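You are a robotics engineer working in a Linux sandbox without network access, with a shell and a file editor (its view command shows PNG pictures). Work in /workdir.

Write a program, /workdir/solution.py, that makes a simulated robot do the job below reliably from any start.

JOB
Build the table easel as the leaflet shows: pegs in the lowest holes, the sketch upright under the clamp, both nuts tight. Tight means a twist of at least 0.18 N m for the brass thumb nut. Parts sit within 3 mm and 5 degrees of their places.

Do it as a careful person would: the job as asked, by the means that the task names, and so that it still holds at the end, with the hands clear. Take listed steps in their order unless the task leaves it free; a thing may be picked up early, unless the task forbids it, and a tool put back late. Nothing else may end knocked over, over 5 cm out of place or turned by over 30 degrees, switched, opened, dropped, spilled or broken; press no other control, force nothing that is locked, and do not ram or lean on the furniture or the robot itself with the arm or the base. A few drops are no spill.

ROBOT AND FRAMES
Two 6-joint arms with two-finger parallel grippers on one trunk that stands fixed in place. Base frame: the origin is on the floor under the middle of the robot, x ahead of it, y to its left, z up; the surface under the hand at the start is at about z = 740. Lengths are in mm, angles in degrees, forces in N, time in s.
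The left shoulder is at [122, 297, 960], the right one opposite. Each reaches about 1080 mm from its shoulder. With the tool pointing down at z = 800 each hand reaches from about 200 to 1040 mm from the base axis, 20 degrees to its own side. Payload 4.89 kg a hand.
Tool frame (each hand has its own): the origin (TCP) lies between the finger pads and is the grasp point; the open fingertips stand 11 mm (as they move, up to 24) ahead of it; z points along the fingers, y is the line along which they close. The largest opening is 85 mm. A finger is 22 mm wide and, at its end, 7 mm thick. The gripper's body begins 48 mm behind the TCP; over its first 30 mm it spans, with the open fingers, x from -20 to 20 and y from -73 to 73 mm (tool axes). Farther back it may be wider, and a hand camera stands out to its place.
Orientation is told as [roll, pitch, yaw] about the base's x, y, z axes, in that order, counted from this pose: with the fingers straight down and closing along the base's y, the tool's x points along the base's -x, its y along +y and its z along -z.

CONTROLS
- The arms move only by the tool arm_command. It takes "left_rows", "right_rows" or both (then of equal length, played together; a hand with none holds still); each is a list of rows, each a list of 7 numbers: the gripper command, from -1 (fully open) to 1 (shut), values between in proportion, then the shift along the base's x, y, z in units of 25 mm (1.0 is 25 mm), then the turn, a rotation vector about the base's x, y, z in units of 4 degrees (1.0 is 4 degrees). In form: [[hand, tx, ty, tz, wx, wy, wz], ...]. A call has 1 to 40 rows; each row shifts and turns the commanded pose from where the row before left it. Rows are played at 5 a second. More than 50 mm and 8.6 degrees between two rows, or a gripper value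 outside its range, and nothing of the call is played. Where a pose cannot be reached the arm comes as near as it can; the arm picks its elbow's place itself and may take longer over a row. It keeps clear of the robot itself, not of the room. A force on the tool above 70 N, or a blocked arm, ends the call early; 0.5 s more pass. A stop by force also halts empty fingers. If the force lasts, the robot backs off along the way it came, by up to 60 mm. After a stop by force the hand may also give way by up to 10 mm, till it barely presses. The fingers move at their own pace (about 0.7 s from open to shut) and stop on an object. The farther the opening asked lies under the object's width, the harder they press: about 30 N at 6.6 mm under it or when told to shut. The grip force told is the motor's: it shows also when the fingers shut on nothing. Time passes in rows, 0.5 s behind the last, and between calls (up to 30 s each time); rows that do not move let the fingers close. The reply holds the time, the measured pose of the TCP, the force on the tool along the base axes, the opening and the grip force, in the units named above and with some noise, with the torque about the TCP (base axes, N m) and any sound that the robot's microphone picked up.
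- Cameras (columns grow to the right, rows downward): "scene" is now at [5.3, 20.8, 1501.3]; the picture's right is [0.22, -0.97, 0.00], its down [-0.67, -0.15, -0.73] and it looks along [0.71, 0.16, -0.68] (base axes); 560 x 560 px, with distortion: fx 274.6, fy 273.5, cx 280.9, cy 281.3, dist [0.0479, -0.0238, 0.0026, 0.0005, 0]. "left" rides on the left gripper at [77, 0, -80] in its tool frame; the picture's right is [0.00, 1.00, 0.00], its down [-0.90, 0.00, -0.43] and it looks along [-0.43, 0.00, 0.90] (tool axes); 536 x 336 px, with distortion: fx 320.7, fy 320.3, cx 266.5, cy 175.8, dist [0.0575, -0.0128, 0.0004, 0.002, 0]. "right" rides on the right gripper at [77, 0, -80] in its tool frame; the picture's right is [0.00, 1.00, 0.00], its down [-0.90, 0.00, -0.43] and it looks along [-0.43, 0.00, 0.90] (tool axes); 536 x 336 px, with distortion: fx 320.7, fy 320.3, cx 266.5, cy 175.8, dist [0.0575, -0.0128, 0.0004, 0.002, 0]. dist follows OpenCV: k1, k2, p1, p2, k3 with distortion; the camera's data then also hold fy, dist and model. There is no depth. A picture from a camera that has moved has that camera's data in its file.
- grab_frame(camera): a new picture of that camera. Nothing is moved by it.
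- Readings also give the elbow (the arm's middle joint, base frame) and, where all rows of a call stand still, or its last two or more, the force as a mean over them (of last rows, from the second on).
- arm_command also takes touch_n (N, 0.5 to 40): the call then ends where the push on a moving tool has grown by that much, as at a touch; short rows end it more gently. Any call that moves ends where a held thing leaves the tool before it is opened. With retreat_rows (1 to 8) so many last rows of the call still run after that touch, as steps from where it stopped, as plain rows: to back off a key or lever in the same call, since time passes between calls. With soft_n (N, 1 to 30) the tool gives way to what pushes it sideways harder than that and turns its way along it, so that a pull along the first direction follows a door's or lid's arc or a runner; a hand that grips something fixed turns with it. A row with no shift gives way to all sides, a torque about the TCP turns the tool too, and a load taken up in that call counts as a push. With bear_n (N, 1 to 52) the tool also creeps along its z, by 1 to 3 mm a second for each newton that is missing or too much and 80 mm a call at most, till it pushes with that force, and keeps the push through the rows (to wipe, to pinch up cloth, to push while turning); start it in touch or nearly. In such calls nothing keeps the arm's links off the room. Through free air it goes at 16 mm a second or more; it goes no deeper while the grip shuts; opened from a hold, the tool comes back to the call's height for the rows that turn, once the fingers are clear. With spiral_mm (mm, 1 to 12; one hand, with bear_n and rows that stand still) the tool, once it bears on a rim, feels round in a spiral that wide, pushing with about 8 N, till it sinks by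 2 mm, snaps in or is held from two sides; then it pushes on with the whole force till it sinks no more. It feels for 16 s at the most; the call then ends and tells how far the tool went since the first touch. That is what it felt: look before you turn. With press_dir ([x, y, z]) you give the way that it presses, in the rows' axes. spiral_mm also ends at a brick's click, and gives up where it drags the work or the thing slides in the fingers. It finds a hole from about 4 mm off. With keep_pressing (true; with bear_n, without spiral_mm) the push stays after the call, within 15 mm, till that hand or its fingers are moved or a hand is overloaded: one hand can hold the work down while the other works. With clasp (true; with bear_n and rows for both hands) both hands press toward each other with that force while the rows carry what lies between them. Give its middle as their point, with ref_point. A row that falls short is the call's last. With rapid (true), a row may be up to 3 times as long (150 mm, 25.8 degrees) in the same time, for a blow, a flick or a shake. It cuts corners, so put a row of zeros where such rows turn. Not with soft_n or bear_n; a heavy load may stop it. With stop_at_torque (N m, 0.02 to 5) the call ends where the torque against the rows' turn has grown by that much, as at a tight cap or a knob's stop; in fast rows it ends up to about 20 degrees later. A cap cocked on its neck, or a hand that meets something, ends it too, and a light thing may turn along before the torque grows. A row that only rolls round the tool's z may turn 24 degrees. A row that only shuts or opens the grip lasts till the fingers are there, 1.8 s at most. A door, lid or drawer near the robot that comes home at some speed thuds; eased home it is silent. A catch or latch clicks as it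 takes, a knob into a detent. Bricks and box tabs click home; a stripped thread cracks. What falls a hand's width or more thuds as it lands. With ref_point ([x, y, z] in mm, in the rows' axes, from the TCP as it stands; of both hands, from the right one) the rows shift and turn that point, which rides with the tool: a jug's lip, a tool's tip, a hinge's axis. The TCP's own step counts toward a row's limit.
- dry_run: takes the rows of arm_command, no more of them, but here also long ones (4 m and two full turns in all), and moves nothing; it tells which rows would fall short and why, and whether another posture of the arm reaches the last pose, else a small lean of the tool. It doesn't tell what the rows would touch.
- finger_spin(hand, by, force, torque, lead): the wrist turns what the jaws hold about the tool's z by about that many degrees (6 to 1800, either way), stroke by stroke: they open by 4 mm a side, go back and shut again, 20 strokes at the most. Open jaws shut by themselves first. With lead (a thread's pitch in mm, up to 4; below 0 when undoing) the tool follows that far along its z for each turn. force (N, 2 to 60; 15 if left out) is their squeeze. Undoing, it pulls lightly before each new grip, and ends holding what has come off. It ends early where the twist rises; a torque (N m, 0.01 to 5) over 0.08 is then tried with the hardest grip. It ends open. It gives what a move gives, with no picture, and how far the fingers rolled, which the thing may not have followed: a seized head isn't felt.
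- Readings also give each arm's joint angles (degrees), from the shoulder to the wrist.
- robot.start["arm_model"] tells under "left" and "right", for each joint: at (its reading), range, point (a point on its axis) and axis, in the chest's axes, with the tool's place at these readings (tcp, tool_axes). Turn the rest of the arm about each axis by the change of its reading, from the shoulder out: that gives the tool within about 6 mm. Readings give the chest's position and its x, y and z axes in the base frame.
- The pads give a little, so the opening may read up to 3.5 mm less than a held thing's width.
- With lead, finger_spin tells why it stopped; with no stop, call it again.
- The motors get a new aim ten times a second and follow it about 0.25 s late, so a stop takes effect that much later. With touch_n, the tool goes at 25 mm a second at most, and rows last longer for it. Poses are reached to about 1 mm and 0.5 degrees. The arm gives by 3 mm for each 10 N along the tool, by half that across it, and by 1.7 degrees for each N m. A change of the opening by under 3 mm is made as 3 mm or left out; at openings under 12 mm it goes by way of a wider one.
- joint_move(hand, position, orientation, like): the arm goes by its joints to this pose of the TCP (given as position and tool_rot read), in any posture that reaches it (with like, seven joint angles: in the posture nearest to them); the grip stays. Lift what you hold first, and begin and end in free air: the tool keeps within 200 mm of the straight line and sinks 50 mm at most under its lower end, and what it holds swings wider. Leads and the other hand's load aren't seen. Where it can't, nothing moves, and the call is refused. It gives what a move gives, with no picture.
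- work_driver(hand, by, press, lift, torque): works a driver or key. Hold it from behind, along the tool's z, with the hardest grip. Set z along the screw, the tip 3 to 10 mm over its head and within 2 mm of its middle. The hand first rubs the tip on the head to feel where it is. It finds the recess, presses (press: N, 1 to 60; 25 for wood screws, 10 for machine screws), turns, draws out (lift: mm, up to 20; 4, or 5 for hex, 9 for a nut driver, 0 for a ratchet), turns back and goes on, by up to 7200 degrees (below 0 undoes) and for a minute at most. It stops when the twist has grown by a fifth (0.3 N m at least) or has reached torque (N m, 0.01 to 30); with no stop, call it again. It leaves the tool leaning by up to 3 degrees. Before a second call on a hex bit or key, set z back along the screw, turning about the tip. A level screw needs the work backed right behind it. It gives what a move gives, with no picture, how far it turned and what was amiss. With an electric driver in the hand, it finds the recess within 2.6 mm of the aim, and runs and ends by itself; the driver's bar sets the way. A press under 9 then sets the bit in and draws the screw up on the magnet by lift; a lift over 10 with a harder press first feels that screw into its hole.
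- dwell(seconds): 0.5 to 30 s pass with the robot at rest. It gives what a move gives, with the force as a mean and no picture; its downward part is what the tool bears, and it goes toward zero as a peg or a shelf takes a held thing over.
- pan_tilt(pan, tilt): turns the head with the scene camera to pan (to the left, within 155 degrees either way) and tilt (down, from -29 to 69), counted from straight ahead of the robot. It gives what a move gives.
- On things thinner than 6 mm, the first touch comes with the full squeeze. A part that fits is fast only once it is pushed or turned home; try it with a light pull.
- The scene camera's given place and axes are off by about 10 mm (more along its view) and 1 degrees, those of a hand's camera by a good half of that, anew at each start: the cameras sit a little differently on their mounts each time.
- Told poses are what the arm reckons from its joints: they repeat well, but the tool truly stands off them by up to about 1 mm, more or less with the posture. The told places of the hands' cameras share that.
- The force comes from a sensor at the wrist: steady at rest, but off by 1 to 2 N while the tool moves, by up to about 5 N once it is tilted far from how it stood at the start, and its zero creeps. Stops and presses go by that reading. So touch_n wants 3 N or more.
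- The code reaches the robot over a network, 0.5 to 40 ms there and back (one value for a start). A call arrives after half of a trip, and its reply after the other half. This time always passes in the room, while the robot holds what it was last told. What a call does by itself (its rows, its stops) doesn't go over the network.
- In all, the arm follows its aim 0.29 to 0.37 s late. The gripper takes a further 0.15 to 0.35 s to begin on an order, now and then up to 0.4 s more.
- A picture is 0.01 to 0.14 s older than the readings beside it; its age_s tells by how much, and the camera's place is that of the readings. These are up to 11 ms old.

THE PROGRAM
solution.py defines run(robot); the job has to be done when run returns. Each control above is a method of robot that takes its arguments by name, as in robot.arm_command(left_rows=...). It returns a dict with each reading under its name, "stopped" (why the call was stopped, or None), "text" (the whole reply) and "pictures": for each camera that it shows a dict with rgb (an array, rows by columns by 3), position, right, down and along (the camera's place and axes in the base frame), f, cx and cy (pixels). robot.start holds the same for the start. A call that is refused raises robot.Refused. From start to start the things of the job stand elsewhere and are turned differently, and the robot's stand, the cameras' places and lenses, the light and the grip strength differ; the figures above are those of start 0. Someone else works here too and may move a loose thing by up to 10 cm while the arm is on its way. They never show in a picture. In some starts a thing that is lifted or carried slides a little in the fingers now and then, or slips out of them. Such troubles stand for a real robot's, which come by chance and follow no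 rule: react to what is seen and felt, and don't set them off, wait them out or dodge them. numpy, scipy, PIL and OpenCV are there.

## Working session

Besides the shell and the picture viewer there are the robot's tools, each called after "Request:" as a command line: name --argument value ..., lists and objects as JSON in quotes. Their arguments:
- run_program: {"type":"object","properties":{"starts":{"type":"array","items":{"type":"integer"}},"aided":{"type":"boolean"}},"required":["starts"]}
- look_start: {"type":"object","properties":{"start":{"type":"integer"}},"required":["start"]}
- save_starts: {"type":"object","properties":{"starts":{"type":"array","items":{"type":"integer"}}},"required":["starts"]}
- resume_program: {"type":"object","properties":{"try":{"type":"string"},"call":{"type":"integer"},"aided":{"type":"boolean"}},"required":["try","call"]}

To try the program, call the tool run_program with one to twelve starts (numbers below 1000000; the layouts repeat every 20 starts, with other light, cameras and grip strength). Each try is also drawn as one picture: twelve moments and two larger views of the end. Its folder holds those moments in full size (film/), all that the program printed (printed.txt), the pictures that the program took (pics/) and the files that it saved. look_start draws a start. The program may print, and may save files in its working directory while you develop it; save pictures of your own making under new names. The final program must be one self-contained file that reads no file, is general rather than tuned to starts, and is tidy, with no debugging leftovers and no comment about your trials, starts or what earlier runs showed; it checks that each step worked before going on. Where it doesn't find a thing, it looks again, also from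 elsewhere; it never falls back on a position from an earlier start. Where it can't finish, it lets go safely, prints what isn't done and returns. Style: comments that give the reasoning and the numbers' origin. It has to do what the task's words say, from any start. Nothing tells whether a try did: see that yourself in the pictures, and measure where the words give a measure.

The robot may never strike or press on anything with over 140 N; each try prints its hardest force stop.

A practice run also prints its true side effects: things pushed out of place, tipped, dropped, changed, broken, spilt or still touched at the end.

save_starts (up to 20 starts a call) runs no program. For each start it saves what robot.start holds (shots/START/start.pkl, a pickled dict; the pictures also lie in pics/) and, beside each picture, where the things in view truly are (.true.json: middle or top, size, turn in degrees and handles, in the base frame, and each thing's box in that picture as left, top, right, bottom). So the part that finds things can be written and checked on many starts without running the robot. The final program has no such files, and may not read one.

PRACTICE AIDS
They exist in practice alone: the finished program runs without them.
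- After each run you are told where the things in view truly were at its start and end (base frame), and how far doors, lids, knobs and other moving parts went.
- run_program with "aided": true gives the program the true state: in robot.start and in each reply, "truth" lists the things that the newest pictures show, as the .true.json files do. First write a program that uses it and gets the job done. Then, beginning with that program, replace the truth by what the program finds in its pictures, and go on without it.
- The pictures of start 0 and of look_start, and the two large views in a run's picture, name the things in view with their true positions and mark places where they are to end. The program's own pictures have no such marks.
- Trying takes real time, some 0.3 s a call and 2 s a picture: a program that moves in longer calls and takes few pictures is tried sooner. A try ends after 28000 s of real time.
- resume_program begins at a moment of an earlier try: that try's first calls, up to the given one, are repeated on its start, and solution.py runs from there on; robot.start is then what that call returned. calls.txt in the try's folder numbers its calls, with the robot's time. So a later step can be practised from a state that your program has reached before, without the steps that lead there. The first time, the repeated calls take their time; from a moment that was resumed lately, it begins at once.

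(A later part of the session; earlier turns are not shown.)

```bash
cd /workdir/dev; sed -n 1,460p p9_job.py
```

```text
# ---------------------------------------------------------------------------
# The job.
# ---------------------------------------------------------------------------
# The leaflet's steps: each part, and its place in the base's frame.
STEPS = [("upright", FEET @ shift(side * SPAN)) for side in (1, -1)]
STEPS += [("peg", EASEL @ shift(side * SPAN, 8, LOW_HOLE) @ rx(90)) for side in (-1, 1)]
STEPS += [("ledge", EASEL @ shift(0, 0, LEDGE_Z)),
          ("canvas", EASEL @ shift(0, -16.5, LEDGE_Z + BOARD)),
          ("clamp", EASEL @ shift(0, 0, LEDGE_Z + BOARD + CANVAS[2])),
          ("rail", EASEL @ shift(0, 0, POST))]
STEPS += [(kind, EASEL @ shift(side * SPAN, 0, POST + BOARD + z))
          for kind, z in (("washer", 0), ("nut", 2)) for side in (-1, 1)]
STEPS += [("cup", RECESS @ shift(0, 0, -11))]
COUNTS = collections.Counter(kind for kind, _ in STEPS)
MOVABLE = list(COUNTS)
LIGHT = ("upright", "peg", "ledge", "clamp", "rail", "cup")     # these may be laid aside

# How a part goes home along its own z. gates: how far from its place it must pass a rim, the
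# first where it meets its mates; stop: how far from its place the fingers must leave it;
# push: the force that shows that it is home, in N; looks: where it is held while the camera
# measures the mates, as (away from the camera, towards the front, over the first gate). A part
# hides what is under it, so it is held aside; a board so far that both studs show.
# safe: how far from its place its mates hold it, so that it may be let go and pressed on later;
# retreat: how far the hand backs straight off afterwards; at the top it has little reach left;
# doubt: how far short of its stop it counts as home. The canvas has no rim to land on: if it
# touches early, it has slid down in the fingers.
Fitting = collections.namedtuple("Fitting", "gates stop push looks safe retreat doubt", defaults=[0, 45, 2.5])
FITTINGS = {
    "upright": Fitting([SOCKET_DEPTH], 0, 20, [(0, 0, 25), (0, 0, 5)], safe=10),
    "peg": Fitting([16], 0, 26, [(0, 0, 25), (0, 0, 5)], safe=11),
    "ledge": Fitting([STUD_TIP - LEDGE_Z, POST - LEDGE_Z], 0, 5, [(0, 42, 25)], safe=155),
    "canvas": Fitting([10], 0, 3, [(0, 15, 21)], doubt=12),
    "clamp": Fitting([49, 21, 6], 0, 6, [(0, 55, 25), (70, 55, 25)], safe=16.5),
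    "rail": Fitting([STUD_TIP - POST], 0, 6, [(0, 40, 25), (70, 40, 25)], safe=12),
    "washer": Fitting([10], 5.3, 3, [(0, 0, 27), (24, 36, 14), (24, -36, 14), (22, 0, 14)], retreat=32),
    "nut": Fitting([8], 5.3, 3, [(0, 0, 27), (24, 24, 14), (24, -24, 14)], retreat=30),
    "cup": Fitting([11, 7], 0, 5, [(0, 0, 40)]),
}
# Where a part is tried again when it lands on a rim, in mm from the first aim. The narrowest
# lead-in, a stud's, catches it from 1.2 mm off, so these leave no gaps.
PROBES = [(0, 0)] + [(1.9 * np.cos(a), 1.9 * np.sin(a)) for a in np.radians([0, 180, 60, 240, 120, 300])]
RUN_DOWN = 5 * 360      # a nut has 6 mm to go at a pitch of 1 mm; after this turn it is within 1 mm

# The camera's x, y (to the arm's own side) and height over the table, the tool's pitch and
# yaw, and the opening. Together the two arms' views cover the table from several sides.
SURVEY = [(560, 420, 540, 15, 0, 85), (730, 400, 500, -5, 0, 50), (780, 440, 450, 5, -75, 85),
          (680, 90, 490, -5, 0, 85), (540, 70, 520, 15, 0, 50), (620, 40, 450, 5, 70, 85)]
# Close views of a thing: the tool's pitch and yaw, the distance for the base, and the opening.
CLOSE_UPS = [(0, 0, 400, 85), (-25, 70, 330, 60), (-30, 0, 280, 85), (-10, -45, 360, 60), (10, -90, 400, 85)]


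class Job(Hands):
    def __init__(self, robot):
        super().__init__(robot)
        self.base = None
        self.block_x = None     # the way that the small parts' block points
        self.flaws = []         # what is built in, but not as it should be

    def built(self, kinds=None):
        return [t for t in self.things if t.place is not None and (kinds is None or t.kind in kinds)]

    def move_easel(self, move):
        for thing in self.built():
            thing.pose = move @ thing.pose

    def missing(self, kind):
        return COUNTS.get(kind, 1) - sum(t.kind == kind for t in self.things)

    # -- Looking ------------------------------------------------------------
    @contextlib.contextmanager
    def minding(self, things):
        """For a while, keep the arms clear of these too."""
        self.things += things
        try:
            yield
        finally:
            self.things = [t for t in self.things if t not in things]

    def tour(self, round_number):
        """Views of the whole table; each further round takes them from other places. What
        stands there may be unknown, so the arms stay over the canvas and the leaflet."""
        dx, dy, dyaw = ((0, 0, 0), (-50, 70, 25), (20, -70, -25))[round_number % 3]
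        views = []
        for arm in self.arms:
            self.park(arm)
        with self.minding([Thing("unknown", shift(x, 0, self.table), plain_shape((depth, 1600, height)))
                           for x, depth, height in ((600, 400, 140), (1100, 640, 275))]):
            for arm in self.arms:
                self.park(self.other(arm))
                for x, y, height, pitch, yaw, arm.opening in SURVEY:
                    tool = rz(arm.sign * (yaw + dyaw)) @ ry(pitch) @ DOWN
                    eye = np.array([x + dx, arm.sign * (y + dy), self.table + height])
                    views += self.view_from(arm, moved(tool, eye - (tool @ CAMERA)[:3, 3]))
        return views

    def view_from(self, arm, tool):
        """A list of one view, or of none if the arm cannot get there."""
        poses = self.route(arm, tool)
        return [] if poses is None or arm.play(poses) else [arm.look()]

    def close_ups(self, arm, centre, scale=1.0):
        self.park(self.other(arm))
        views = []
        for pitch, yaw, distance, arm.opening in CLOSE_UPS:
            tool = rz(-arm.sign * yaw) @ ry(pitch) @ DOWN
            views += self.view_from(arm, moved(tool, centre - apply(tool @ CAMERA, (0, 0, scale * distance))))
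        return views

    def first_sight(self, views):
        """Learn the table's tints, and the cameras' mounts from the base, which way round
        ever its edges fit best."""
        for arm in self.arms:
            # The table top is the least red thing in view, and fills about half of it.
            tints = np.vstack([v.tints()[~v.blind & (v.rgb[..., 0] < 250)] for v in views if v.arm is arm])
            arm.teal = np.median(tints[tints[:, 0] < np.percentile(tints[:, 0], 15) + 0.1], 0)

        def best(arm, guesses):
            results = []
            for guess in guesses:
                arm.mount = CAMERA
                results.append((*calibrate(arm, [v for v in views if v.arm is arm], guess), arm.mount))
            return max(results, key=lambda result: result[1], default=(None, 0, CAMERA))

        # A camera that sees little of the base may settle on wrong edges, so it starts once
        # more from where the other one has found it.
        guesses = [place @ under for _, place, under in Plan(views, self.table).candidates("base", False)]
        results = [best(arm, guesses) for arm in self.arms]
        surer = max(results, key=lambda result: result[1])
        results = [result if result is surer else max(result, best(arm, surer[:1]), key=lambda result: result[1])
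                   for arm, result in zip(self.arms, results)] if guesses else results
        log("first sight", min(r[1] for r in results), [(untwist(inv(CAMERA) @ m), b[2, 3], e) for b, e, m in results])  #DEV
        if min(edges for _, edges, _ in results) < 0.65 or gap(results[0][0], results[1][0])[0] > 10:
            raise Trouble("the base is not in sight")
        for arm, (_, _, mount) in zip(self.arms, results):
            arm.mount = mount
        for view in views:
            view.hang()
        self.table = np.mean([base[2, 3] for base, _, _ in results])
        self.base = Thing("base", surer[0])
        self.base.place = shift()
        self.things = [self.base]

    def survey(self, round_number):
        """Find the easel and all loose things anew: from afar those that lie as the kit is
        laid out, and then the others close up."""
        views = self.tour(round_number)
        if self.base is None:
            self.first_sight(views)
        plan = Plan(views, self.table)
        if self.top is None:
            self.top = plan.top
        self.find_easel(plan)
        self.things = self.built() + self.loose("holder")
        for thing in self.built():
            plan.strike_out(thing)
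        for kind in (k for k in LOOKS if k not in self.doubted and LOOKS[k][0] != BRASS):
            for _ in range(self.missing(kind)):
                for merit, _, pose in plan.find(kind, self.solids())[:1]:
                    log("  found", kind, "%.2f" % merit, pose[:3, 3], round(heading(pose[:3, 0])))  #DEV
                    # Of the leaflet, only the foot is sought by colour.
                    if merit > {"leaflet": 0.3, "block": 0.45}.get(kind, 0.6):
                        self.add(plan, kind, pose)
        for kind in (k for k in LOOKS if k in MOVABLE):
            while self.missing(kind) and self.hunt(plan, kind):
                pass

    def find_easel(self, plan):
        fits = []
        for guess in [self.base.pose] + [place @ under for _, place, under in plan.candidates("base", False)]:
            parts = [Thing(t.kind, guess @ t.place) for t in self.built()]
            move, edges = fit(plan.views, parts, guess, FROM_AFAR, (), (14, 8, 4, 2.5))
            fits.append((edges, move @ guess))
        edges, pose = max(fits, key=lambda found: found[0])
        log("  found easel", edges, pose[:3, 3])  #DEV
        if edges < 0.4:
            raise Trouble("the easel is not in sight")
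        self.move_easel(pose @ inv(self.base.pose))

    def add(self, plan, kind, pose):
        """Take note of a found thing, and of those whose places go with it."""
        if kind == "block":     # its edges are the same both ways round, but not its brass, while it has all
            if self.block_x is None:
                self.block_x = max((pose, pose @ rz(180)), key=lambda T: sum(
                    plan.brass(T @ seat) for seat in SEATS["nut"] + SEATS["washer"]))[:3, 0]
            pose = pose if pose[:3, 0] @ self.block_x > 0 else pose @ rz(180)
        self.things = [t for t in self.things if not t.kind == kind == "holder"] + [Thing(kind, pose)]
        plan.strike_out(self.things[-1])
        if kind == "canvas" and 4 < pose[2, 3] - self.table < 12 and pose[2, 2] > 0.99:
            self.add(plan, "holder", moved(pose, (0, 0, -8)))
        for small, seat in ((k, pose @ seat) for k in SEATS for seat in SEATS[k] if kind == "block"):
            move, edges = fit(plan.views, [Thing(small, seat)], seat, (2, 2, 1e-3, 1e-3, 1e-3, 1e-3), self.solids())
            log("  seat", small, edges, plan.brass(seat))  #DEV
            seated = edges > 0.7 if small == "peg" else plan.brass(seat) > 0.35 and small not in self.doubted
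            if seated and self.missing(small):
                self.add(plan, small, move @ seat)

    def hunt(self, plan, kind):
        """Look closely where the far views show something like a thing; True if it is one."""
        leads = [(merit, Thing(kind, pose), [moved(place, (0, 0, self.table - place[2, 3]))])
                 for merit, place, pose in plan.find(kind, self.solids(), anywhere=True)[:4] if merit > 0.3]
        # A peg that lies on the block is as dark as it, and only its edges can show it.
        leads += [(0, Thing("block", t.pose),
                   [t.pose @ shift(x, y) for x in range(-90, 91, 12) for y in range(-42, 43, 12)])
                  for t in self.loose("block") if kind == "peg"]
        for merit, suspect, places in leads:
            pose, views = suspect.pose, []
            arms = sorted(self.arms, key=lambda a: -a.sign * pose[1, 3])
            with self.minding([suspect]):
                for scale, arm in itertools.product((0.6 if suspect.kind in ROUND else 0.9, 1.15), arms):
                    if len(views) < 3:
                        views += self.close_ups(arm, suspect.middle(), scale)
            log("  hunt", kind, merit, suspect.middle(), len(views))  #DEV
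            if len(views) > 1:
                merit, pose = locate(views, kind, places, self.solids())
                log("    close", merit, Thing(kind, pose).middle(), "tilt", np.degrees(np.arccos(pose[2, 2].clip(-1, 1))))  #DEV
                shot("hunt_" + kind, views[0], [Thing(kind, pose)], self.solids())  #DEV
            if merit > (0.62 if len(views) > 1 else 0.75):
                self.add(plan, kind, pose)
                return True
        return False

    def measure(self):
        """Close views of the base fix each camera's mount more exactly than the far ones."""
        heights = []
        for arm in self.arms:
            views, mount = self.close_ups(arm, apply(self.base.pose, (0, 0, 30))), arm.mount
            pose, edges = calibrate(arm, views, self.base.pose, self.solids([self.base]))
            log("measure", arm.side, len(views), edges, untwist(inv(CAMERA) @ arm.mount), pose[:3, 3], heading(pose[:3, 0]))  #DEV
            if edges < 0.6:
                arm.mount = mount
                raise Trouble("the base is not where it was")
            self.base.pose = pose
            heights.append(pose[2, 3])
        for thing in self.things:
            assumed = pose[2, 3] if thing is self.base else self.table
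            thing.pose = moved(thing.pose, (0, 0, np.mean(heights) - assumed))
        self.table = np.mean(heights)

    # -- Planning -----------------------------------------------------------
    def station(self, goal, tool, fitting, look=(0, 0, 25)):
        """The tool's pose for one of a fitting's looks; tool is its pose in the part's frame."""
        lengthwise, aside, height = look
        T = goal @ shift(0, 0, fitting.gates[0] + height) @ tool
        front = T[:3, 1] * (-1 if T[:3, 1] @ self.base.pose[:3, 1] > 0 else 1)
        return moved(T, aside * front + lengthwise * np.cross(T[:3, 1], goal[:3, 2]))

    def seatings(self, thing, place):
        """The arms and grips that can seat a thing, each with its best turn of the place."""
        fitting = FITTINGS[thing.kind]
        found = {}
        # The other hand holds the base against a peg, which it cannot if the arms cross.
        for arm in (a for a in self.arms if thing.kind != "peg" or a.sign * place[0, 3] < 0):
            obstacles = self.obstacles(arm, [thing], [self.other(arm).rest])

            def merit(goal, grip):
                way_in = [self.station(goal, grip.tool, fitting, fitting.looks[0])]
                way_in += [goal @ shift(0, 0, h) @ grip.tool
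                           for h in np.linspace(fitting.gates[0] + 8, fitting.stop, 4)]
                # A peg is seen best, and the hand is highest, with the camera straight above it.
                rolled = abs(way_in[0][2, 1]) if thing.kind == "peg" else 0
                if way_in[0][2, 2] > -0.3 or rolled > 0.6:
                    return -np.inf
                room = self.room_along(arm, way_in, obstacles, grip.width, close=True, enough=ENOUGH)
                if room >= ENOUGH:
                    way_out = [way_in[-1] @ shift(0, 0, -d) for d in (0, 20, fitting.retreat)]
                    room = min(room, self.room_along(arm, way_out, obstacles, grip.width + 12, close=True))
                return min(room, AMPLE) - AMPLE + self.ease(arm, way_in[0]) - 12 * rolled if room >= ENOUGH else -np.inf

            known = {}      # many pairs of grip and turn put the tool in the same pose
            for grip, way in itertools.product((g for g in grips(thing.kind) if g.builds), likenesses(thing.kind)):
                key = ((way @ grip.tool).round(3) + 0).tobytes()
                if key not in known:
                    known[key] = merit(self.base.pose @ place @ way, grip)
                if known[key] - grip.cost > found.get((arm, grip), [-np.inf])[0]:
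                    found[arm, grip] = Hold(known[key] - grip.cost, arm, grip, None, place @ way)
        return list(found.values())

    def best_way(self, kind, place):
        """The holds that can seat a part of that kind; and the best of them that can also
        take one where it lies, or None, with that part."""
        if not self.loose(kind):
            raise Trouble("no %s is in sight" % kind)
        among = self.seatings(self.loose(kind)[0], place)
        options = [(hold, thing) for thing in self.loose(kind) for hold in self.holds(thing, thing.pose, among)]
        return among, *max(options, key=lambda option: option[0].merit, default=(None, self.loose(kind)[0]))

    def rehearse(self, base_pose, skip=()):
        """Go through the steps in thought, with the base at that pose. Yields for each the
        room as it will then be and the result of best_way. The skipped things are left out."""
        stage = copy.copy(self)
        stage.base = Thing("base", base_pose)
        stage.things = [stage.base] + [t for t in self.things if t is not self.base and t not in skip]
        for kind, place in STEPS:
            if stage.loose(kind):
                among, hold, thing = stage.best_way(kind, place)
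                yield stage, among, hold, thing
                stage.things.remove(thing)
            stage.things.append(Thing(kind, base_pose @ place))
            stage.things[-1].place = place

    def base_spot(self):
        """Where to build: facing the robot and about 600 mm ahead, as the arms hardly reach
        the nuts beyond 700. Costs are in mm from there. Parts in the way can be laid aside;
        the block, the canvas and the leaflet stay where they are."""
        others = [(t, t.footprint()) for t in self.things if t is not self.base]
        wishes = [(shift(x, y, self.table) @ rz(yaw - 90), 0) for x in range(545, 730, 10)
                  for y in range(-220, 230, 10) for yaw in range(-30, 31, 10)] + [(self.base.pose, -60)]
        options = []
        for pose, cost in wishes:
            x, y, askew = pose[0, 3], pose[1, 3], abs(wrap(heading(pose[:3, 0]) + 90))
            cost += 0.5 * abs(x - 600) + 2 * max(x - 680, 0) + 0.2 * abs(y) + 0.5 * askew + 5 * max(askew - 30, 0)
            centre, size, angle = Thing("base", pose).footprint()
            patch = centre, np.add(size, 0 if pose is self.base.pose else 30), angle
            in_way = [t for t, other in others if overlap(patch, other)]
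            if inset(self.top, cv2.boxPoints((centre, size, angle))).min() > 3 and all(t.kind in LIGHT for t in in_way):
                options.append((cost + 40 * len(in_way), pose, in_way))
        best, tried = (np.inf, None, None), []
        for cost, pose, in_way in sorted(options, key=lambda option: option[0]):
            if cost >= best[0] or len(tried) == 14:
                break
            if all(distance + 2 * angle > 45 for distance, angle in (gap(pose, other) for other in tried)):
                tried.append(pose)
                # The pegs may push the base back by some 8 mm.
                for _, among, hold, thing in self.rehearse(pose @ shift(0, 8), in_way):
                    # A washer laid on the bare table is hard to take up again.
                    relaying = 150 if thing.kind == "washer" else 50
                    cost += 4 * max(-hold.merit - 6, 0) if hold else relaying if among else 1000
                    if cost >= best[0]:
                        break
                log("  spot", pose[:2, 3], round(heading(pose[:3, 0]) + 90), len(in_way), cost, thing.kind)  #DEV
                best = min(best, (cost, pose, in_way), key=lambda option: option[0])
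        if best[1] is None:
            raise Trouble("there is no room for the base")
        return best[1:]

    def place_base(self):
        pose, in_way = self.base_spot()
        for thing in in_way:
            if not self.shift_to(thing, self.free_spots(thing, [Thing("base", pose).footprint(40)])):
                raise Trouble("the %s cannot be laid aside" % thing.kind)
        if pose is not self.base.pose and not self.shift_to(self.base, [pose]):
            raise Trouble("the base cannot be moved")

    def prepare(self):
        """Move what the growing easel would bar from the hands, while it can still be had."""
        for stage, among, hold, thing in self.rehearse(self.base.pose):
            if hold is None and not stage.holds(thing, thing.pose):
                self.shift_to(thing, self.free_spots(thing, [self.base.footprint(40)]),
                              lambda spot: stage.holds(thing, spot, among))

    # -- Building -----------------------------------------------------------
    def relay(self, thing, among):
        """Lay a part down where one of those holds takes it. An overturned one is given a
        quarter turn, or else laid where it can be given one. One that leans on something is
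        at least taken into the open, where it comes to rest. True if it was moved."""
        def useful(spot):
            rests = quarter_turns(thing.kind, spot)
            holds = self.holds(thing, spot, None if rests else among)
            return any((rest @ hold.grip.tool)[2, 2] < -0.6 for hold in holds for rest in rests) if rests else holds

        turns = quarter_turns(thing.kind, thing.pose)
        leaning = [level(thing), thing.pose] if gap(level(thing), thing.pose)[1] > 10 else []
        return any(self.shift_to(thing, self.free_spots(thing, [self.base.footprint(40)], rests), wanted)
                   for rests, wanted in ((turns, useful), (turns, None), ([level(thing)], useful), (leaning, None))
                   if rests)

    def build(self, kind, place):
        """Fetch a part and seat it. One that no grip takes straight there is first laid
        down where one does, or freed of a neighbour."""
        if kind in self.doubted and self.missing(kind) and self.fallen_home(kind, place):
            return
        keep_off = [self.base.footprint(40)]
        for _ in range(6):
            among, hold, thing = self.best_way(kind, place)
            if hold:
                self.take(thing, hold)
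                return self.seat(hold.arm)
            if not among:
                break
            if any(self.relay(thing, among) for thing in self.loose(kind)):
                continue
            neighbours = [t for thing in self.loose(kind) if not self.holds(thing, thing.pose) for t in self.loose()
                          if t is not thing and t.kind in LIGHT and self.holds(thing, thing.pose, but=[t])]
            if not any(self.shift_to(t, self.free_spots(t, keep_off + [t.footprint(30)])) for t in neighbours):
                break
        raise Trouble("no hand can bring a %s to its place" % kind)

    def brace(self, arm, goal, tool):
        """Press the base down for the other hand, which has that pose in a peg's frame: a peg
        takes more force than the 6 N at which the base slides. With 48 N on the plate's front
        half, friction holds 40 N in line with the peg, and 20 N from the plate's far end."""
        fitting = FITTINGS["peg"]
        busy = [self.station(goal, tool, fitting), goal @ shift(0, 0, -15) @ tool,
                goal @ tool @ shift(0, 0, -fitting.retreat)]
        obstacles = self.obstacles(arm, [self.base], busy)
        with_base = self.obstacles(arm, (), busy)
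        peg_x = apply(inv(self.base.pose), busy[0][:3, 3])[0]
        points = [(x, y) for x in (-108, -75, -45, -15, 15, 45, 75, 108) for y in (-55, -35, -12)
                  if np.hypot(*RECESS[:2, 3] - (x, y)) > 32]
        ways = itertools.product(points, (15, 30, 42), range(0, 360, 30), range(0, 360, 45))
        arm.opening, tried = 0, 0
        for (x, y), lean, towards, roll in sorted(ways, key=lambda way: abs(way[0][0] - peg_x) + 2 * way[1]):
            tips = self.base.pose @ shift(x, y, PLATE + lean / 5)
            touch = tips @ rz(towards) @ ry(lean) @ rz(roll) @ shift(0, 0, 24) @ DOWN
            poses = [moved(touch, (0, 0, dz)) for dz in (10, 30, 50)]
            if self.room_along(arm, poses, obstacles, 0, enough=12) < 12 \
                    or self.room_along(arm, poses, with_base, 0) < 5:
                continue
            # While the hand presses, its aim lies some 22 mm under the plate's top.
            if not self.guard_allows(arm, [poses[-1], touch, moved(touch, (0, 0, -22))], busy):
                continue
            poses, tried = self.route(arm, poses[-1]), tried + 1
            if poses is None and tried < 12:
                continue
            if poses is None or arm.play(poses):
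                break
            log("  brace", round(peg_x), x, y, lean, towards, roll)  #DEV
            arm.way_out = arm.aim
            arm.line(moved(touch, (0, 0, 8)))
            arm.play([arm.aim] * 10, bear_n=48, press_dir=[0, 0, -1], keep_pressing=True)
            log("  braced", arm.pose[:3, 3] - touch[:3, 3], arm.force)  #DEV
            return
        raise Trouble("the free hand cannot hold the base")

    def sight_easel(self, views):
        """Find what is built so far in new pictures, and return how it has moved."""
        easel = self.built()
        self.move_easel(shift(0, 0, self.table - self.base.pose[2, 3]))

        def trial(x=0, y=0, yaw=0):
            start = self.base.pose @ shift(x, y) @ rz(yaw) @ inv(self.base.pose)
            parts = [Thing(t.kind, start @ t.pose) for t in easel]
            move, edges = fit(views, parts, self.base.pose, CLOSE_UP, self.solids(easel), (14, 8, 4, 2.5))
            return move @ start, edges

        move, edges = trial()
        if edges < 0.55:    # a push or a nut's twist may have moved it farther than one fit reaches
            starts = itertools.product((-8, 0, 8), (-8, 0, 8), (-4, 0, 4))
            best = max(itertools.starmap(trial, starts), key=lambda found: found[1])
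            move, edges = best if best[1] > edges + 0.1 else (move, edges)
        log("  easel", untwist(inv(self.base.pose) @ move @ self.base.pose), edges)  #DEV
        if edges < 0.4:
            shot("lost", views[-1], easel, self.solids(easel))  #DEV
            raise Trouble("the easel is not where it was")
        self.move_easel(move)
        return move

    def sight_tip(self, views, upright, sigma, screens, first):
        """The best of a first fit of an upright and of others from all its likely leans. Over
        the rail only its stud's tip shows, and one fit may catch on the hole's rim beside it."""
        straight = self.base.pose @ upright.place
        foot, tip = shift(0, 0, SOCKET_DEPTH / 2), (0, 0, STUD_TIP)
        found = [first]
        for forward, aside in itertools.product((-1, -0.5, 0, 0.5, 1), (-0.5, 0, 0.5)):     # 2 mm apart at the tip
            start = straight @ foot @ rx(forward) @ ry(aside) @ inv(foot)
            move, edges = fit(views, [Thing("upright", start)], start @ foot, sigma, screens, (10, 5, 2.5))
            found.append((move @ start @ inv(upright.pose), edges))
```

```bash
cd /workdir/dev; sed -n 460,900p p9_job.py
```

```text
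        def likelihood(move, edges):
            return edges - 0.012 * np.linalg.norm(apply(move @ upright.pose, tip) - apply(straight, tip))

        return max(found, key=lambda row: likelihood(*row))

    def line_up(self, arm, place, views):
        """Measure the load and its mates in the same pictures, so that the camera's own
        errors cancel. Returns the pose that the load is to end in, and how well a mate is seen."""
        thing = arm.load
        views.append(arm.look())
        if self.in_hand(arm, views[-1]) < 0.3 and len(views) == 1:
            raise Trouble("the %s is not seen in the fingers" % thing.kind)
        views[-1].load = placed(thing.shape, arm.pose @ thing.held)
        if len(views) == 1:
            self.sight_easel(views)
        mates = sorted(self.built(["upright"]), key=lambda t: gap(t.place, place)[0])
        if thing.kind in ("upright", "cup"):
            mates = [self.base]
        elif thing.kind in ROUND:
            mates = mates[:1]
        for mate in mates:
            # An upright may lean any way within its play, which is 3 mm at its top.
            pivot, sigma = (self.base.pose @ place, (1.5, 1.5, 1, 0.3, 0.3, 0.3)) if mate is self.base else \
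                (mate.pose @ shift(0, 0, SOCKET_DEPTH / 2), (1.2, 1.2, 0.7, 0.6, 0.6, 0.3))
            move, edges = fit(views, [mate], pivot, sigma, self.solids([mate, thing]), (10, 5, 2.5))
            if thing.kind == "washer":
                move, edges = self.sight_tip(views, mate, sigma, self.solids([mate, thing]), (move, edges))
            if thing.kind == "nut":
                # A stud is hard to see against its washer, but the washer's rim shows where it
                # is. The washer lies back by its 0.3 mm of play, unless it hangs on the thread.
                centred = mate.pose @ inv(mate.place) @ place @ shift(0, 0, -2)
                washer = Thing("washer", moved(centred, 0.3 * self.base.pose[:3, 1]))
                screens = self.solids([mate, thing, *self.built(["washer"])])
                both = fit(views, [mate, washer], pivot, sigma, screens, (14, 8, 4, 2.5))
                log("  stud alone", edges, "with washer", both[1])  #DEV
                move, edges = both if both[1] > min(edges, 0.55) else (move, edges)
            mate.pose = move @ mate.pose
            log("  mate", untwist(inv(pivot) @ move @ pivot), edges, "top", apply(inv(self.base.pose @ mate.place) @ mate.pose, (0, 0, POST)) - [0, 0, POST])  #DEV
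        shot("line_" + thing.kind, views[-1], mates + [Thing(thing.kind, arm.pose @ thing.held)], self.solids(mates + [thing]))  #DEV
        one, two = (t.pose @ inv(t.place) @ place for t in (mates[0], mates[-1]))
        return one @ twist(untwist(inv(one) @ two) / 2), edges

    def press(self, arm, goal, fitting, idle):
        """Go along the goal's z until the push is reached, in short steps at the gates, and
        give way to what pushes or twists the load aside. idle: the force and torque in free
        air. Returns how far the load then is from its place."""
        axes, drag, strains = goal[:3, :3], 0, 0
        for _ in range(80):
            load = arm.pose @ arm.load.held
            left = (inv(goal) @ load)[2, 3]
            force = (arm.force - idle[0]) @ axes
            torque = arm.torque - idle[1] + np.cross(arm.pose[:3, 3] - load[:3, 3], arm.force - idle[0]) / 1000
            log("    ", untwist(inv(goal) @ load), force, torque @ axes, arm.width)  #DEV
            # A snug part's drag is under 9 N at the first rim and grows by up to 2.5 N a mm.
            # At the end, 5 N more than the last drag show that the part is home.
            depth, at_end = fitting.gates[0] - 2 - left, left < fitting.stop + 1.5
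            inside = depth > 0 and not at_end
            push = min(fitting.push, drag + 5 if at_end else 9 + 2.5 * max(depth, 0))
            strains += force[2] > push
            if strains > (3 if inside and arm.load.kind == "upright" else 0) \
                    or left < fitting.stop - (6 if fitting.stop else 3):
                break
            if load[:3, 2] @ axes[:, 2] < np.cos(np.radians(4)):    # no fit has that much play: it rides on a rim
                break
            drag = max(force[2], 0) if inside else drag
            step = min(left - gate - 1 for gate in fitting.gates + [-1] if left > gate - 5)
            step = 0 if force[2] > push else np.clip(step, 2.5, np.clip(fitting.gates[0] / 4, 2.5, 18))
            # The arm bends by 0.15 mm a newton sideways; under 1.5 N and 0.08 N m the readings
            # are noise. A part that jams is eased by 4 degrees a N m, twice the arm's own give.
            give = np.where(np.abs(force[:2]) > 1.5, 0.15 * force[:2], 0)
            ease = np.clip(4 * torque, -0.8, 0.8) * (np.abs(torque) > 0.08) * (inside and force[2] > 3)
            about = shift(*load[:3, 3])
            aim = moved(about @ turn(ease) @ inv(about) @ arm.aim, axes @ [*give, -step])
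            stopped = arm.line(aim, 4.5, touch_n=push + 4)
            if stopped:
                log("    stopped", stopped, arm.force)  #DEV
                strains += 1
        return (inv(goal) @ arm.pose @ arm.load.held)[2, 3]

    @staticmethod
    def feel(arm, goal, force, width):
        """Feel round in a spiral for the hole on whose rim the load bears. Only the depth
        tells whether it is found, as a snug part creeps in too slowly to be felt sinking."""
        arm.play([arm.aim] * 5, bear_n=force, spiral_mm=width, press_dir=[float(v) for v in -goal[:3, 2]])
        log("  spiral", untwist(inv(goal) @ arm.pose @ arm.load.held), arm.force)  #DEV

    def touch_stud(self, arm, goal, fitting):
        """The height at which a washer or nut that is held 4.5 mm aside lands on its stud's tip."""
        aside = moved(goal, 4.5 * arm.pose[:3, 1])
        arm.settle(aside @ shift(0, 0, fitting.gates[0] + 3) @ inv(arm.load.held))
        height = self.press(arm, aside, fitting, (arm.force, arm.torque))
        arm.line(moved(arm.pose, 3 * goal[:3, 2]))
        log("  tip", height)  #DEV
        return height

    def insert(self, arm, goal, fitting):
        """Press the load home; where it lands on a rim, lift it and try beside that spot."""
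        thing, height = arm.load, fitting.gates[0] + 2
        # Heights are good to 1.5 mm, so the same one again and again may well be the end.
        limits = fitting.stop + fitting.doubt + 0.2 * np.arange(len(PROBES))
        # A nut sinks by 2.3 mm only, and a washer may hang on the thread not much deeper. That
        # shows in two touches side by side. On the stud's chamfer they are at most 1 mm down.
        if thing.kind in ("washer", "nut"):
            tip = self.touch_stud(arm, goal, fitting)
            limits[:], height = tip - (1.2 if thing.kind == "nut" else 1.5), tip + 2.8
        for (dx, dy), limit in zip(PROBES, limits):
            across = arm.pose[:3, 1]
            aim = moved(goal, dx * np.cross(goal[:3, 2], across) + dy * across)
            arm.settle(aim @ shift(0, 0, height) @ inv(thing.held))
            idle = arm.force, arm.torque
            left = self.press(arm, aim, fitting, idle)
            # The shoulder over the cup's foot catches on the rim from 0.5 mm off.
            if thing.kind == "cup" and left > 4:
                self.feel(arm, aim, 6, 2.5)
                left = self.press(arm, aim, fitting, idle)
            log("  landed", left, limit)  #DEV
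            if left < limit:
                return
            log("  stuck", dx, dy, left)  #DEV
            height = left + 3
            if min(abs(left - gate) for gate in fitting.gates) > 4.5:
                break
            arm.line(moved(arm.pose, 3 * goal[:3, 2]))
        # It may only have slid in the fingers; and a board, if pulled, would take the uprights along.
        if left > fitting.safe:
            raise Trouble("the %s sticks %.0f mm short of its place" % (thing.kind, left))

    def drive(self, arm, goal, fitting):
        """Press a peg in. Its hole catches it from 0.7 mm off only, finer than the arm steps,
        so from the rim it is felt in."""
        arm.settle(goal @ shift(0, 0, fitting.gates[0] + 2) @ inv(arm.load.held))
        idle = arm.force, arm.torque
        if self.press(arm, goal, fitting, idle) > fitting.safe:
            self.feel(arm, goal, 8, 3.5)
            if self.press(arm, goal, fitting, idle) > fitting.safe:
                raise Trouble("the peg does not find its hole")

    def poke(self, arm, peg):
        """Push a peg on with the shut fingers' foremost corner. It may take 15 N, and at
        about that it slides in a weak grip."""
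        axis, start = peg[:3, 2], arm.aim
        corner = apply(start, (-10 * np.sign(start[:3, 0] @ axis), 0, 23))
        before = moved(start, apply(peg, (0, 0, 48 + 6)) - corner)
        arm.line(moved(start, 12 * axis))
        arm.jaws(0)
        if not arm.line(before, 5, touch_n=6):
            arm.line(moved(before, -30 * axis), 1.2, touch_n=20)
        log("  poked", untwist(inv(before) @ arm.pose), arm.force)  #DEV
        arm.line(moved(arm.pose, 14 * axis), 8)
        arm.line(moved(start, 12 * axis), 8)
        arm.jaws(26)

    def approach(self, arm, place):
        """Bring the load before its place, and return the pose that it is to end in."""
        thing, fitting = arm.load, FITTINGS[arm.load.kind]
        goal, views = self.base.pose @ place, []

        def station(*look):
            return self.station(goal, inv(thing.held), fitting, *look)

        self.travel(arm, station(fitting.looks[0]))
        if thing.kind == "peg":
            self.brace(self.other(arm), goal, inv(thing.held))
        goal, edges = self.line_up(arm, place, views)
        arm.way_out = station()
        for look in fitting.looks[1:]:
            poses = between(arm.aim, station(look), 12)
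            if self.room_along(arm, poses, self.obstacles(arm), close=True) > ENOUGH \
                    and not arm.play(poses + poses[-1:]):
                goal, edges = self.line_up(arm, place, views)
        # Other parts show by their depth that they are on their mates. A nut goes 1 mm deep only.
        if thing.kind == "nut" and edges < 0.45:
            raise Trouble("the stud is not seen well enough")
        if any(fitting.looks[-1][:2]):
            arm.line(station((0, 0, 10)), 12)
        return goal

    def offset(self, views, thing, starts, sigma=(2, 2, 3, 1, 1, 1)):
        """By the best of the fits from those starts: the share of a part's edges that are met,
        and how its middle is shifted and turned from its pose."""
        middle, trials = shift(*thing.hull().mean(0)), []
        for start in starts:
            pose = thing.pose @ start
            move, edges = fit(views, [Thing(thing.kind, pose)], thing.pose @ middle, sigma, self.solids([thing]))
            offset = untwist(inv(thing.pose @ middle) @ move @ pose @ middle)
            trials.append((edges - np.abs(start[:3, 3]) @ (0.002, 0, 0.02), edges, offset))
        _, edges, offset = max(trials, key=lambda trial: trial[0])
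        log("  result", thing.kind, offset, edges, len(views), [round(float(t[1]), 2) for t in trials])  #DEV
        [shot("done_" + thing.kind, v, [t for t in self.built() if t is not thing] + [Thing(thing.kind, thing.pose @ middle @ twist(offset) @ inv(middle))]) for v in views[:4]]  #DEV
        return edges, offset

    def inspect(self, arm, thing, goal):
        """The pose that a part is to end in, and its offset from there, or None if it is not
        seen: by a new picture, and if that does not show it, from other sides too. The
        canvas always needs those, as only its ends tell where it is on the ledge."""
        thing.pose, views, canvas = goal, [arm.look()], thing.kind == "canvas"
        starts = [shift(x) for x in range(-20, 21, 5)] if canvas else [shift(0, 0, z) for z in (0, 5, 10)]
        if thing.kind == "peg":     # the push may have moved the base
            thing.pose = goal = self.sight_easel(views) @ goal
        for look_again in [True] if canvas else [False, True]:
            if look_again:
                self.other(arm).back_out()
                views += self.close_ups(arm, thing.middle())
            if canvas:
                self.sight_easel(views)
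                thing.pose = goal = self.base.pose @ arm.hold.place
            edges, offset = self.offset(views, thing, starts)
            # In one picture, up to half of an absent part's edges fall on those of its mates.
            if edges > (0.47 if look_again else 0.6):
                return goal, offset
        return goal, None

    def finish(self, arm, goal, fitting):
        """Tighten the load if it is a nut, else take the push off it, and let go.
        Returns False for a nut that is not tight."""
        tight = arm.load.kind != "nut" or self.screw(arm)
        if arm.load.kind != "nut":
            arm.line(moved(arm.pose, goal[:3, 2] * 0.5))
        self.let_go(arm, arm.pose @ shift(0, 0, -fitting.retreat))
        return tight

    def seat(self, arm):
        """Build the load in, let go, and make sure of it."""
        thing, fitting = arm.load, FITTINGS[arm.load.kind]
        goal = self.approach(arm, arm.hold.place)
        (self.drive if thing.kind == "peg" else self.insert)(arm, goal, fitting)
        tool = inv(thing.held)
        self.make_sure(arm, thing, goal, tool, self.finish(arm, goal, fitting))

    def stand_by(self, arm, thing, tool):
        """Bring the open hand before a part on the easel, to where it backs off after seating it."""
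        arm.opening = arm.hold.grip.width + 12
        self.travel(arm, thing.pose @ tool @ shift(0, 0, -FITTINGS[thing.kind].retreat))

    def fallen_home(self, kind, place):
        """Whether a missing part has dropped into its place; then it is made sure of like any other."""
        thing = Thing(kind, self.base.pose @ place)
        for hold in sorted(self.seatings(thing, place), key=lambda hold: -hold.merit)[:1]:
            arm, thing.pose = hold.arm, self.base.pose @ hold.place
            arm.hold = hold
            self.park(self.other(arm))
            with self.minding([thing]):
                self.stand_by(arm, thing, hold.grip.tool)
                goal, offset = self.inspect(arm, thing, thing.pose)
            if offset is not None:
                self.things.append(thing)
                self.make_sure(arm, thing, goal, hold.grip.tool, tight=kind != "nut")
                return True
        return False

    def make_sure(self, arm, thing, goal, tool, tight):
        """Look at a part that is let go. If it is short of its place, press it on where it is;
        pictures tell that to 1.5 mm for a peg, else to 2.5 mm. The canvas alone has no mates
        that centre it, and is set anew if it stands over 1.5 mm aside."""
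        fitting, helper = FITTINGS[thing.kind], self.other(arm)
        for last in (False, False, True):
            goal, offset = self.inspect(arm, thing, goal)
            if offset is None:
                raise Trouble("the %s is not seen in its place" % thing.kind)
            aside, proud = offset[0] * (thing.kind == "canvas"), max(offset[2], 0)
            thing.pose = goal @ shift(aside, 0, proud)
            # A washer that hangs on its stud's thread is run down by the nut.
            down = thing.turned > RUN_DOWN or proud < {"peg": 1.5, "washer": np.inf}.get(thing.kind, 2.5)
            home = tight and down and abs(aside) < 1.5
            if home or last:
                break
            log("  AGAIN", aside, proud, tight)  #DEV
            if gap(arm.aim, thing.pose @ tool)[0] > fitting.retreat + 30:
                self.stand_by(arm, thing, tool)
            arm.way_out = arm.aim
            if thing.kind == "peg":
                if helper.way_out is None:
                    self.brace(helper, goal, tool)
                self.poke(arm, thing.pose)
            # The hand stays turned as it is: after screwing, its joint may be at a stop.
            elif not arm.line(moved(arm.aim, (thing.pose @ tool - arm.aim)[:3, 3]), 5, touch_n=6):
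                arm.jaws(0)
                arm.load, thing.held = thing, inv(tool)
                arm.hold, arm.gripped = arm.hold._replace(source=thing.pose), thing.held
                if thing.kind == "canvas":
                    arm.line(moved(arm.aim, 4 * goal[:3, 2]))
                    self.insert(arm, goal, fitting)
                elif thing.kind != "nut":
                    self.press(arm, goal, fitting._replace(push=fitting.push + 4), (arm.force, arm.torque))
                tight = self.finish(arm, goal, fitting)
            arm.back_out()
        off = np.hypot(aside, proud)
        if not tight or (off > 3 and not home):
            self.flaws.append("a %s is %s" % (thing.kind, "%.0f mm from its place" % off if tight else "not tight"))
        thing.place = EASEL @ inv(FEET) @ arm.hold.place if thing.kind == "upright" else arm.hold.place
        for part in self.built():
            part.pose = self.base.pose @ part.place
        helper.back_out()
        self.park(helper)

    def screw(self, arm):
        """The nut is tightened to 0.28 N m, which leaves the sensor's 0.03 N m of noise three
        times over the 0.18 asked for. Returns whether that twist was reached. The turns tell
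        how far down the nut is; the hand's own height strays by 3 mm over the strokes."""
        nut = arm.load

        def spin(by, torque):
            lead = float(np.sign(by))
            reply = arm.read(arm.robot.finger_spin(hand=arm.side, by=by, force=20, torque=torque, lead=lead))
            arm.aim = arm.pose
            nut.turned += reply["fingers rolled"]
            log("    spin", by, nut.turned, arm.width, arm.force, arm.torque)  #DEV
            if arm.width < arm.hold.grip.width - 3.5:
                arm.lost, nut.turned = True, 0
                raise Trouble("the nut has fallen off its stud")
            return "rose to the torque asked" in str(reply["stopped"])

        freed = False
        for _ in range(6):
            # A grip of 20 N slips over the nut's ribs at about 0.24 N m. So once the fingers
            # have turned farther than the nut can, 0.23 N m has to do.
            if spin(1800, 0.23 if nut.turned > RUN_DOWN + 400 else 0.28):
                if nut.turned > RUN_DOWN or freed:
                    return True
                spin(-180, 0.6)     # a nut that binds high on its stud sits askew; a turn back frees it
                freed = True
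        return False

    def nudge(self, arm, spot, depth):
        """Push with shut fingers against a spot's z, so deep past it, the hand leaning to its y.
        This goes by sight: pushed so high up, the easel gives way at a force that the wrist
        hardly feels."""
        balls, obstacles, ways = hand_balls(0), self.obstacles(arm), []
        for lean, aside, roll in itertools.product((20, 30, 40), (0, -30, 30), range(0, 360, 90)):
            tool = rz(aside) @ rx(-lean) @ rz(roll) @ DOWN
            tip = min(apply(tool, balls[:, :3]) - np.outer(balls[:, 3], Z), key=lambda point: point[2])
            way = [spot @ shift(*(height * Z - tip)) @ tool for height in (-depth, 4, 12, 30)]
            if way[0][2, 2] < -0.3 and self.room_along(arm, way[1:], obstacles, 0, close=True) >= AMPLE - 1:
                ways.append((self.ease(arm, way[-1]) - lean / 10, way))
        arm.opening = 0
        for _, (end, _, near, far) in sorted(ways, key=lambda way: -way[0])[:3]:
            poses = self.route(arm, far)
            if poses is not None and not arm.play(poses):
                arm.way_out = far
                arm.jaws(0)
                arm.settle(near)
                arm.line(end, 1.5, rest=1, touch_n=6)
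                log("  nudged", len(ways), (inv(spot) @ end)[:3, 2], (arm.pose - end)[:3, 3] @ spot[:3, :3], arm.force @ spot[:3, :3], arm.reply["stopped"])  #DEV
                arm.line(near, 1.5)
                return arm.back_out()
        log("  NO NUDGE", len(ways))  #DEV

    def check_canvas(self, last):
        """Only its weight keeps the canvas against the uprights. If a jolt moves it forward, the
        clamp, whose middle lies over the canvas's back edge, tips back by its 5 degrees of play.
        Either is pushed home if it is off by more than the pictures' doubt."""
        canvas, clamp = self.built(["canvas"]) + self.built(["clamp"])
        arms = sorted(self.arms, key=lambda arm: -arm.sign * self.base.pose[1, 3])
        for arm, depth in zip(itertools.cycle(arms), (2, 2, 3, 3, None)):
            views = self.close_ups(arm, canvas.middle())
            self.sight_easel(views)
            seen = {canvas: self.offset(views, canvas, [shift(0, y) for y in (0, -2.5, -5)], (2, 2, 1, 2, 1, 1)),
                    clamp: self.offset(views, clamp, [rx(a) for a in (0, -4, 4)], (1, 1, 2, 3, 1, 1))}
            forward, tilt = -seen[canvas][1][1], seen[clamp][1][3]
            log("  TRUE", [(t["name"].split()[-1], t["centre"], t["tilt"]) for t in arm.robot.grab_frame(camera="scene").get("truth", []) if "canvas" in t["name"] and "holder" not in t["name"]])  #DEV
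            if depth and forward > 0.8:
                self.nudge(arm, canvas.pose @ shift(0, -CANVAS[1] / 2, CANVAS[2] / 2) @ rx(90), depth)
            elif depth and abs(tilt) > 2.5:
                self.nudge(arm, clamp.pose @ shift(0, -24, BOARD) @ rz(180), depth - 1)
            else:
                break
        for thing, (edges, offset) in seen.items():
            if last and (edges < 0.47 or np.linalg.norm(offset[:3]) > 3 or np.linalg.norm(offset[3:]) > 4):
                self.flaws.append("the %s has not stayed in its place" % thing.kind)

    # -- After a mishap -----------------------------------------------------
    def clear_hands(self):
        """Back out of close quarters, and put down what a hand still holds. That hand goes
        first, while the other may still hold the base."""
        for arm in sorted(self.arms, key=lambda arm: arm.load is None):
            if arm.lost:        # it is taken to lie under the hand until it is found again
                self.solids()
                thing, arm.load, arm.lost = arm.load, None, False
                thing.pose = moved(thing.pose, (0, 0, self.table - thing.outline()[:, 2].min()))
            if not arm.load and arm.opening == 0 and arm.width > 1:
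                arm.jaws(arm.width + 12)
            arm.back_out()
        for arm in self.arms:
            if arm.load:
                self.park(self.other(arm))
                self.put_away(arm)

    def put_away(self, arm):
        """Set the load down as it lay before: where it came from, or on the bare table."""
        thing, hold = arm.load, arm.hold
        stand_in = Thing(thing.kind, hold.source)
        spots = itertools.chain([hold.source] * (thing.kind != "canvas"),
                                self.free_spots(stand_in, [self.base.footprint(40)]))
        tried = []
        for spot in itertools.islice(spots, 400):
            if len(tried) < 3 and all(gap(spot, other)[0] > 80 for other in tried) \
                    and self.holds(thing, spot, [hold], setting=True):
                if self.set_down(arm, spot, doubt=True):
                    return
                tried.append(spot)
        raise Trouble("there is no room to put the %s down" % thing.kind)


def run(robot):
    job = Job(robot)
    tasks = [("setting the base", job.place_base), ("measuring", job.measure), ("making room", job.prepare)]
    for kind, place in STEPS:
        tasks.append(("fitting the " + kind, functools.partial(job.build, kind, place)))
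        if kind in ("clamp", "cup"):
            tasks.append(("checking the canvas", functools.partial(job.check_canvas, last=kind == "cup")))
    troubles, unsure = [], True
    DEV["W"], total = job, len(tasks)  #DEV
    if RESUME: del tasks[:restore(job, pickle.loads(base64.b64decode(RESUME)))]; unsure = False  #DEV
    while tasks and troubles.count(tasks[0]) < 6:
        try:
            if unsure:
                job.clear_hands()
                job.survey(len(troubles))
                unsure = False
                checkpoint(job, total - len(tasks))  #DEV
            tasks[0][1]()
            del tasks[0]
            checkpoint(job, total - len(tasks))  #DEV
            if total - len(tasks) >= STOP: return  #DEV
        except Exception as trouble:    # whatever it is, the remedy is to free the hands and look anew
            print("While %s: %s." % (tasks[0][0], trouble))
            log("TROUBLE", trouble, "" if isinstance(trouble, Trouble) else __import__("traceback").format_exc()); [shot("trouble", a.look(), [t for t in job.things if t.kind in SHAPES]) for a in job.arms if gap(a.pose, a.rest)[0] > 30]  #DEV
            if STRICT: return  #DEV
            troubles, unsure = troubles + tasks[:1], True
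            job.doubted.add(job.latest)
    for last_step in [job.clear_hands] + [functools.partial(job.park, arm) for arm in job.arms]:
        try:
            last_step()
        except (Trouble, robot.Refused) as trouble:
            print("While clearing the hands: %s." % trouble)
    log("TRUTH", [(t["name"], t["centre"], t["yaw"], t["tilt"]) for t in robot.grab_frame(camera="scene").get("truth", [])])  #DEV
    undone = job.flaws + [name for name, _ in tasks]
    print("Not done: %s." % "; ".join(undone) if undone else "The easel is built.")
```

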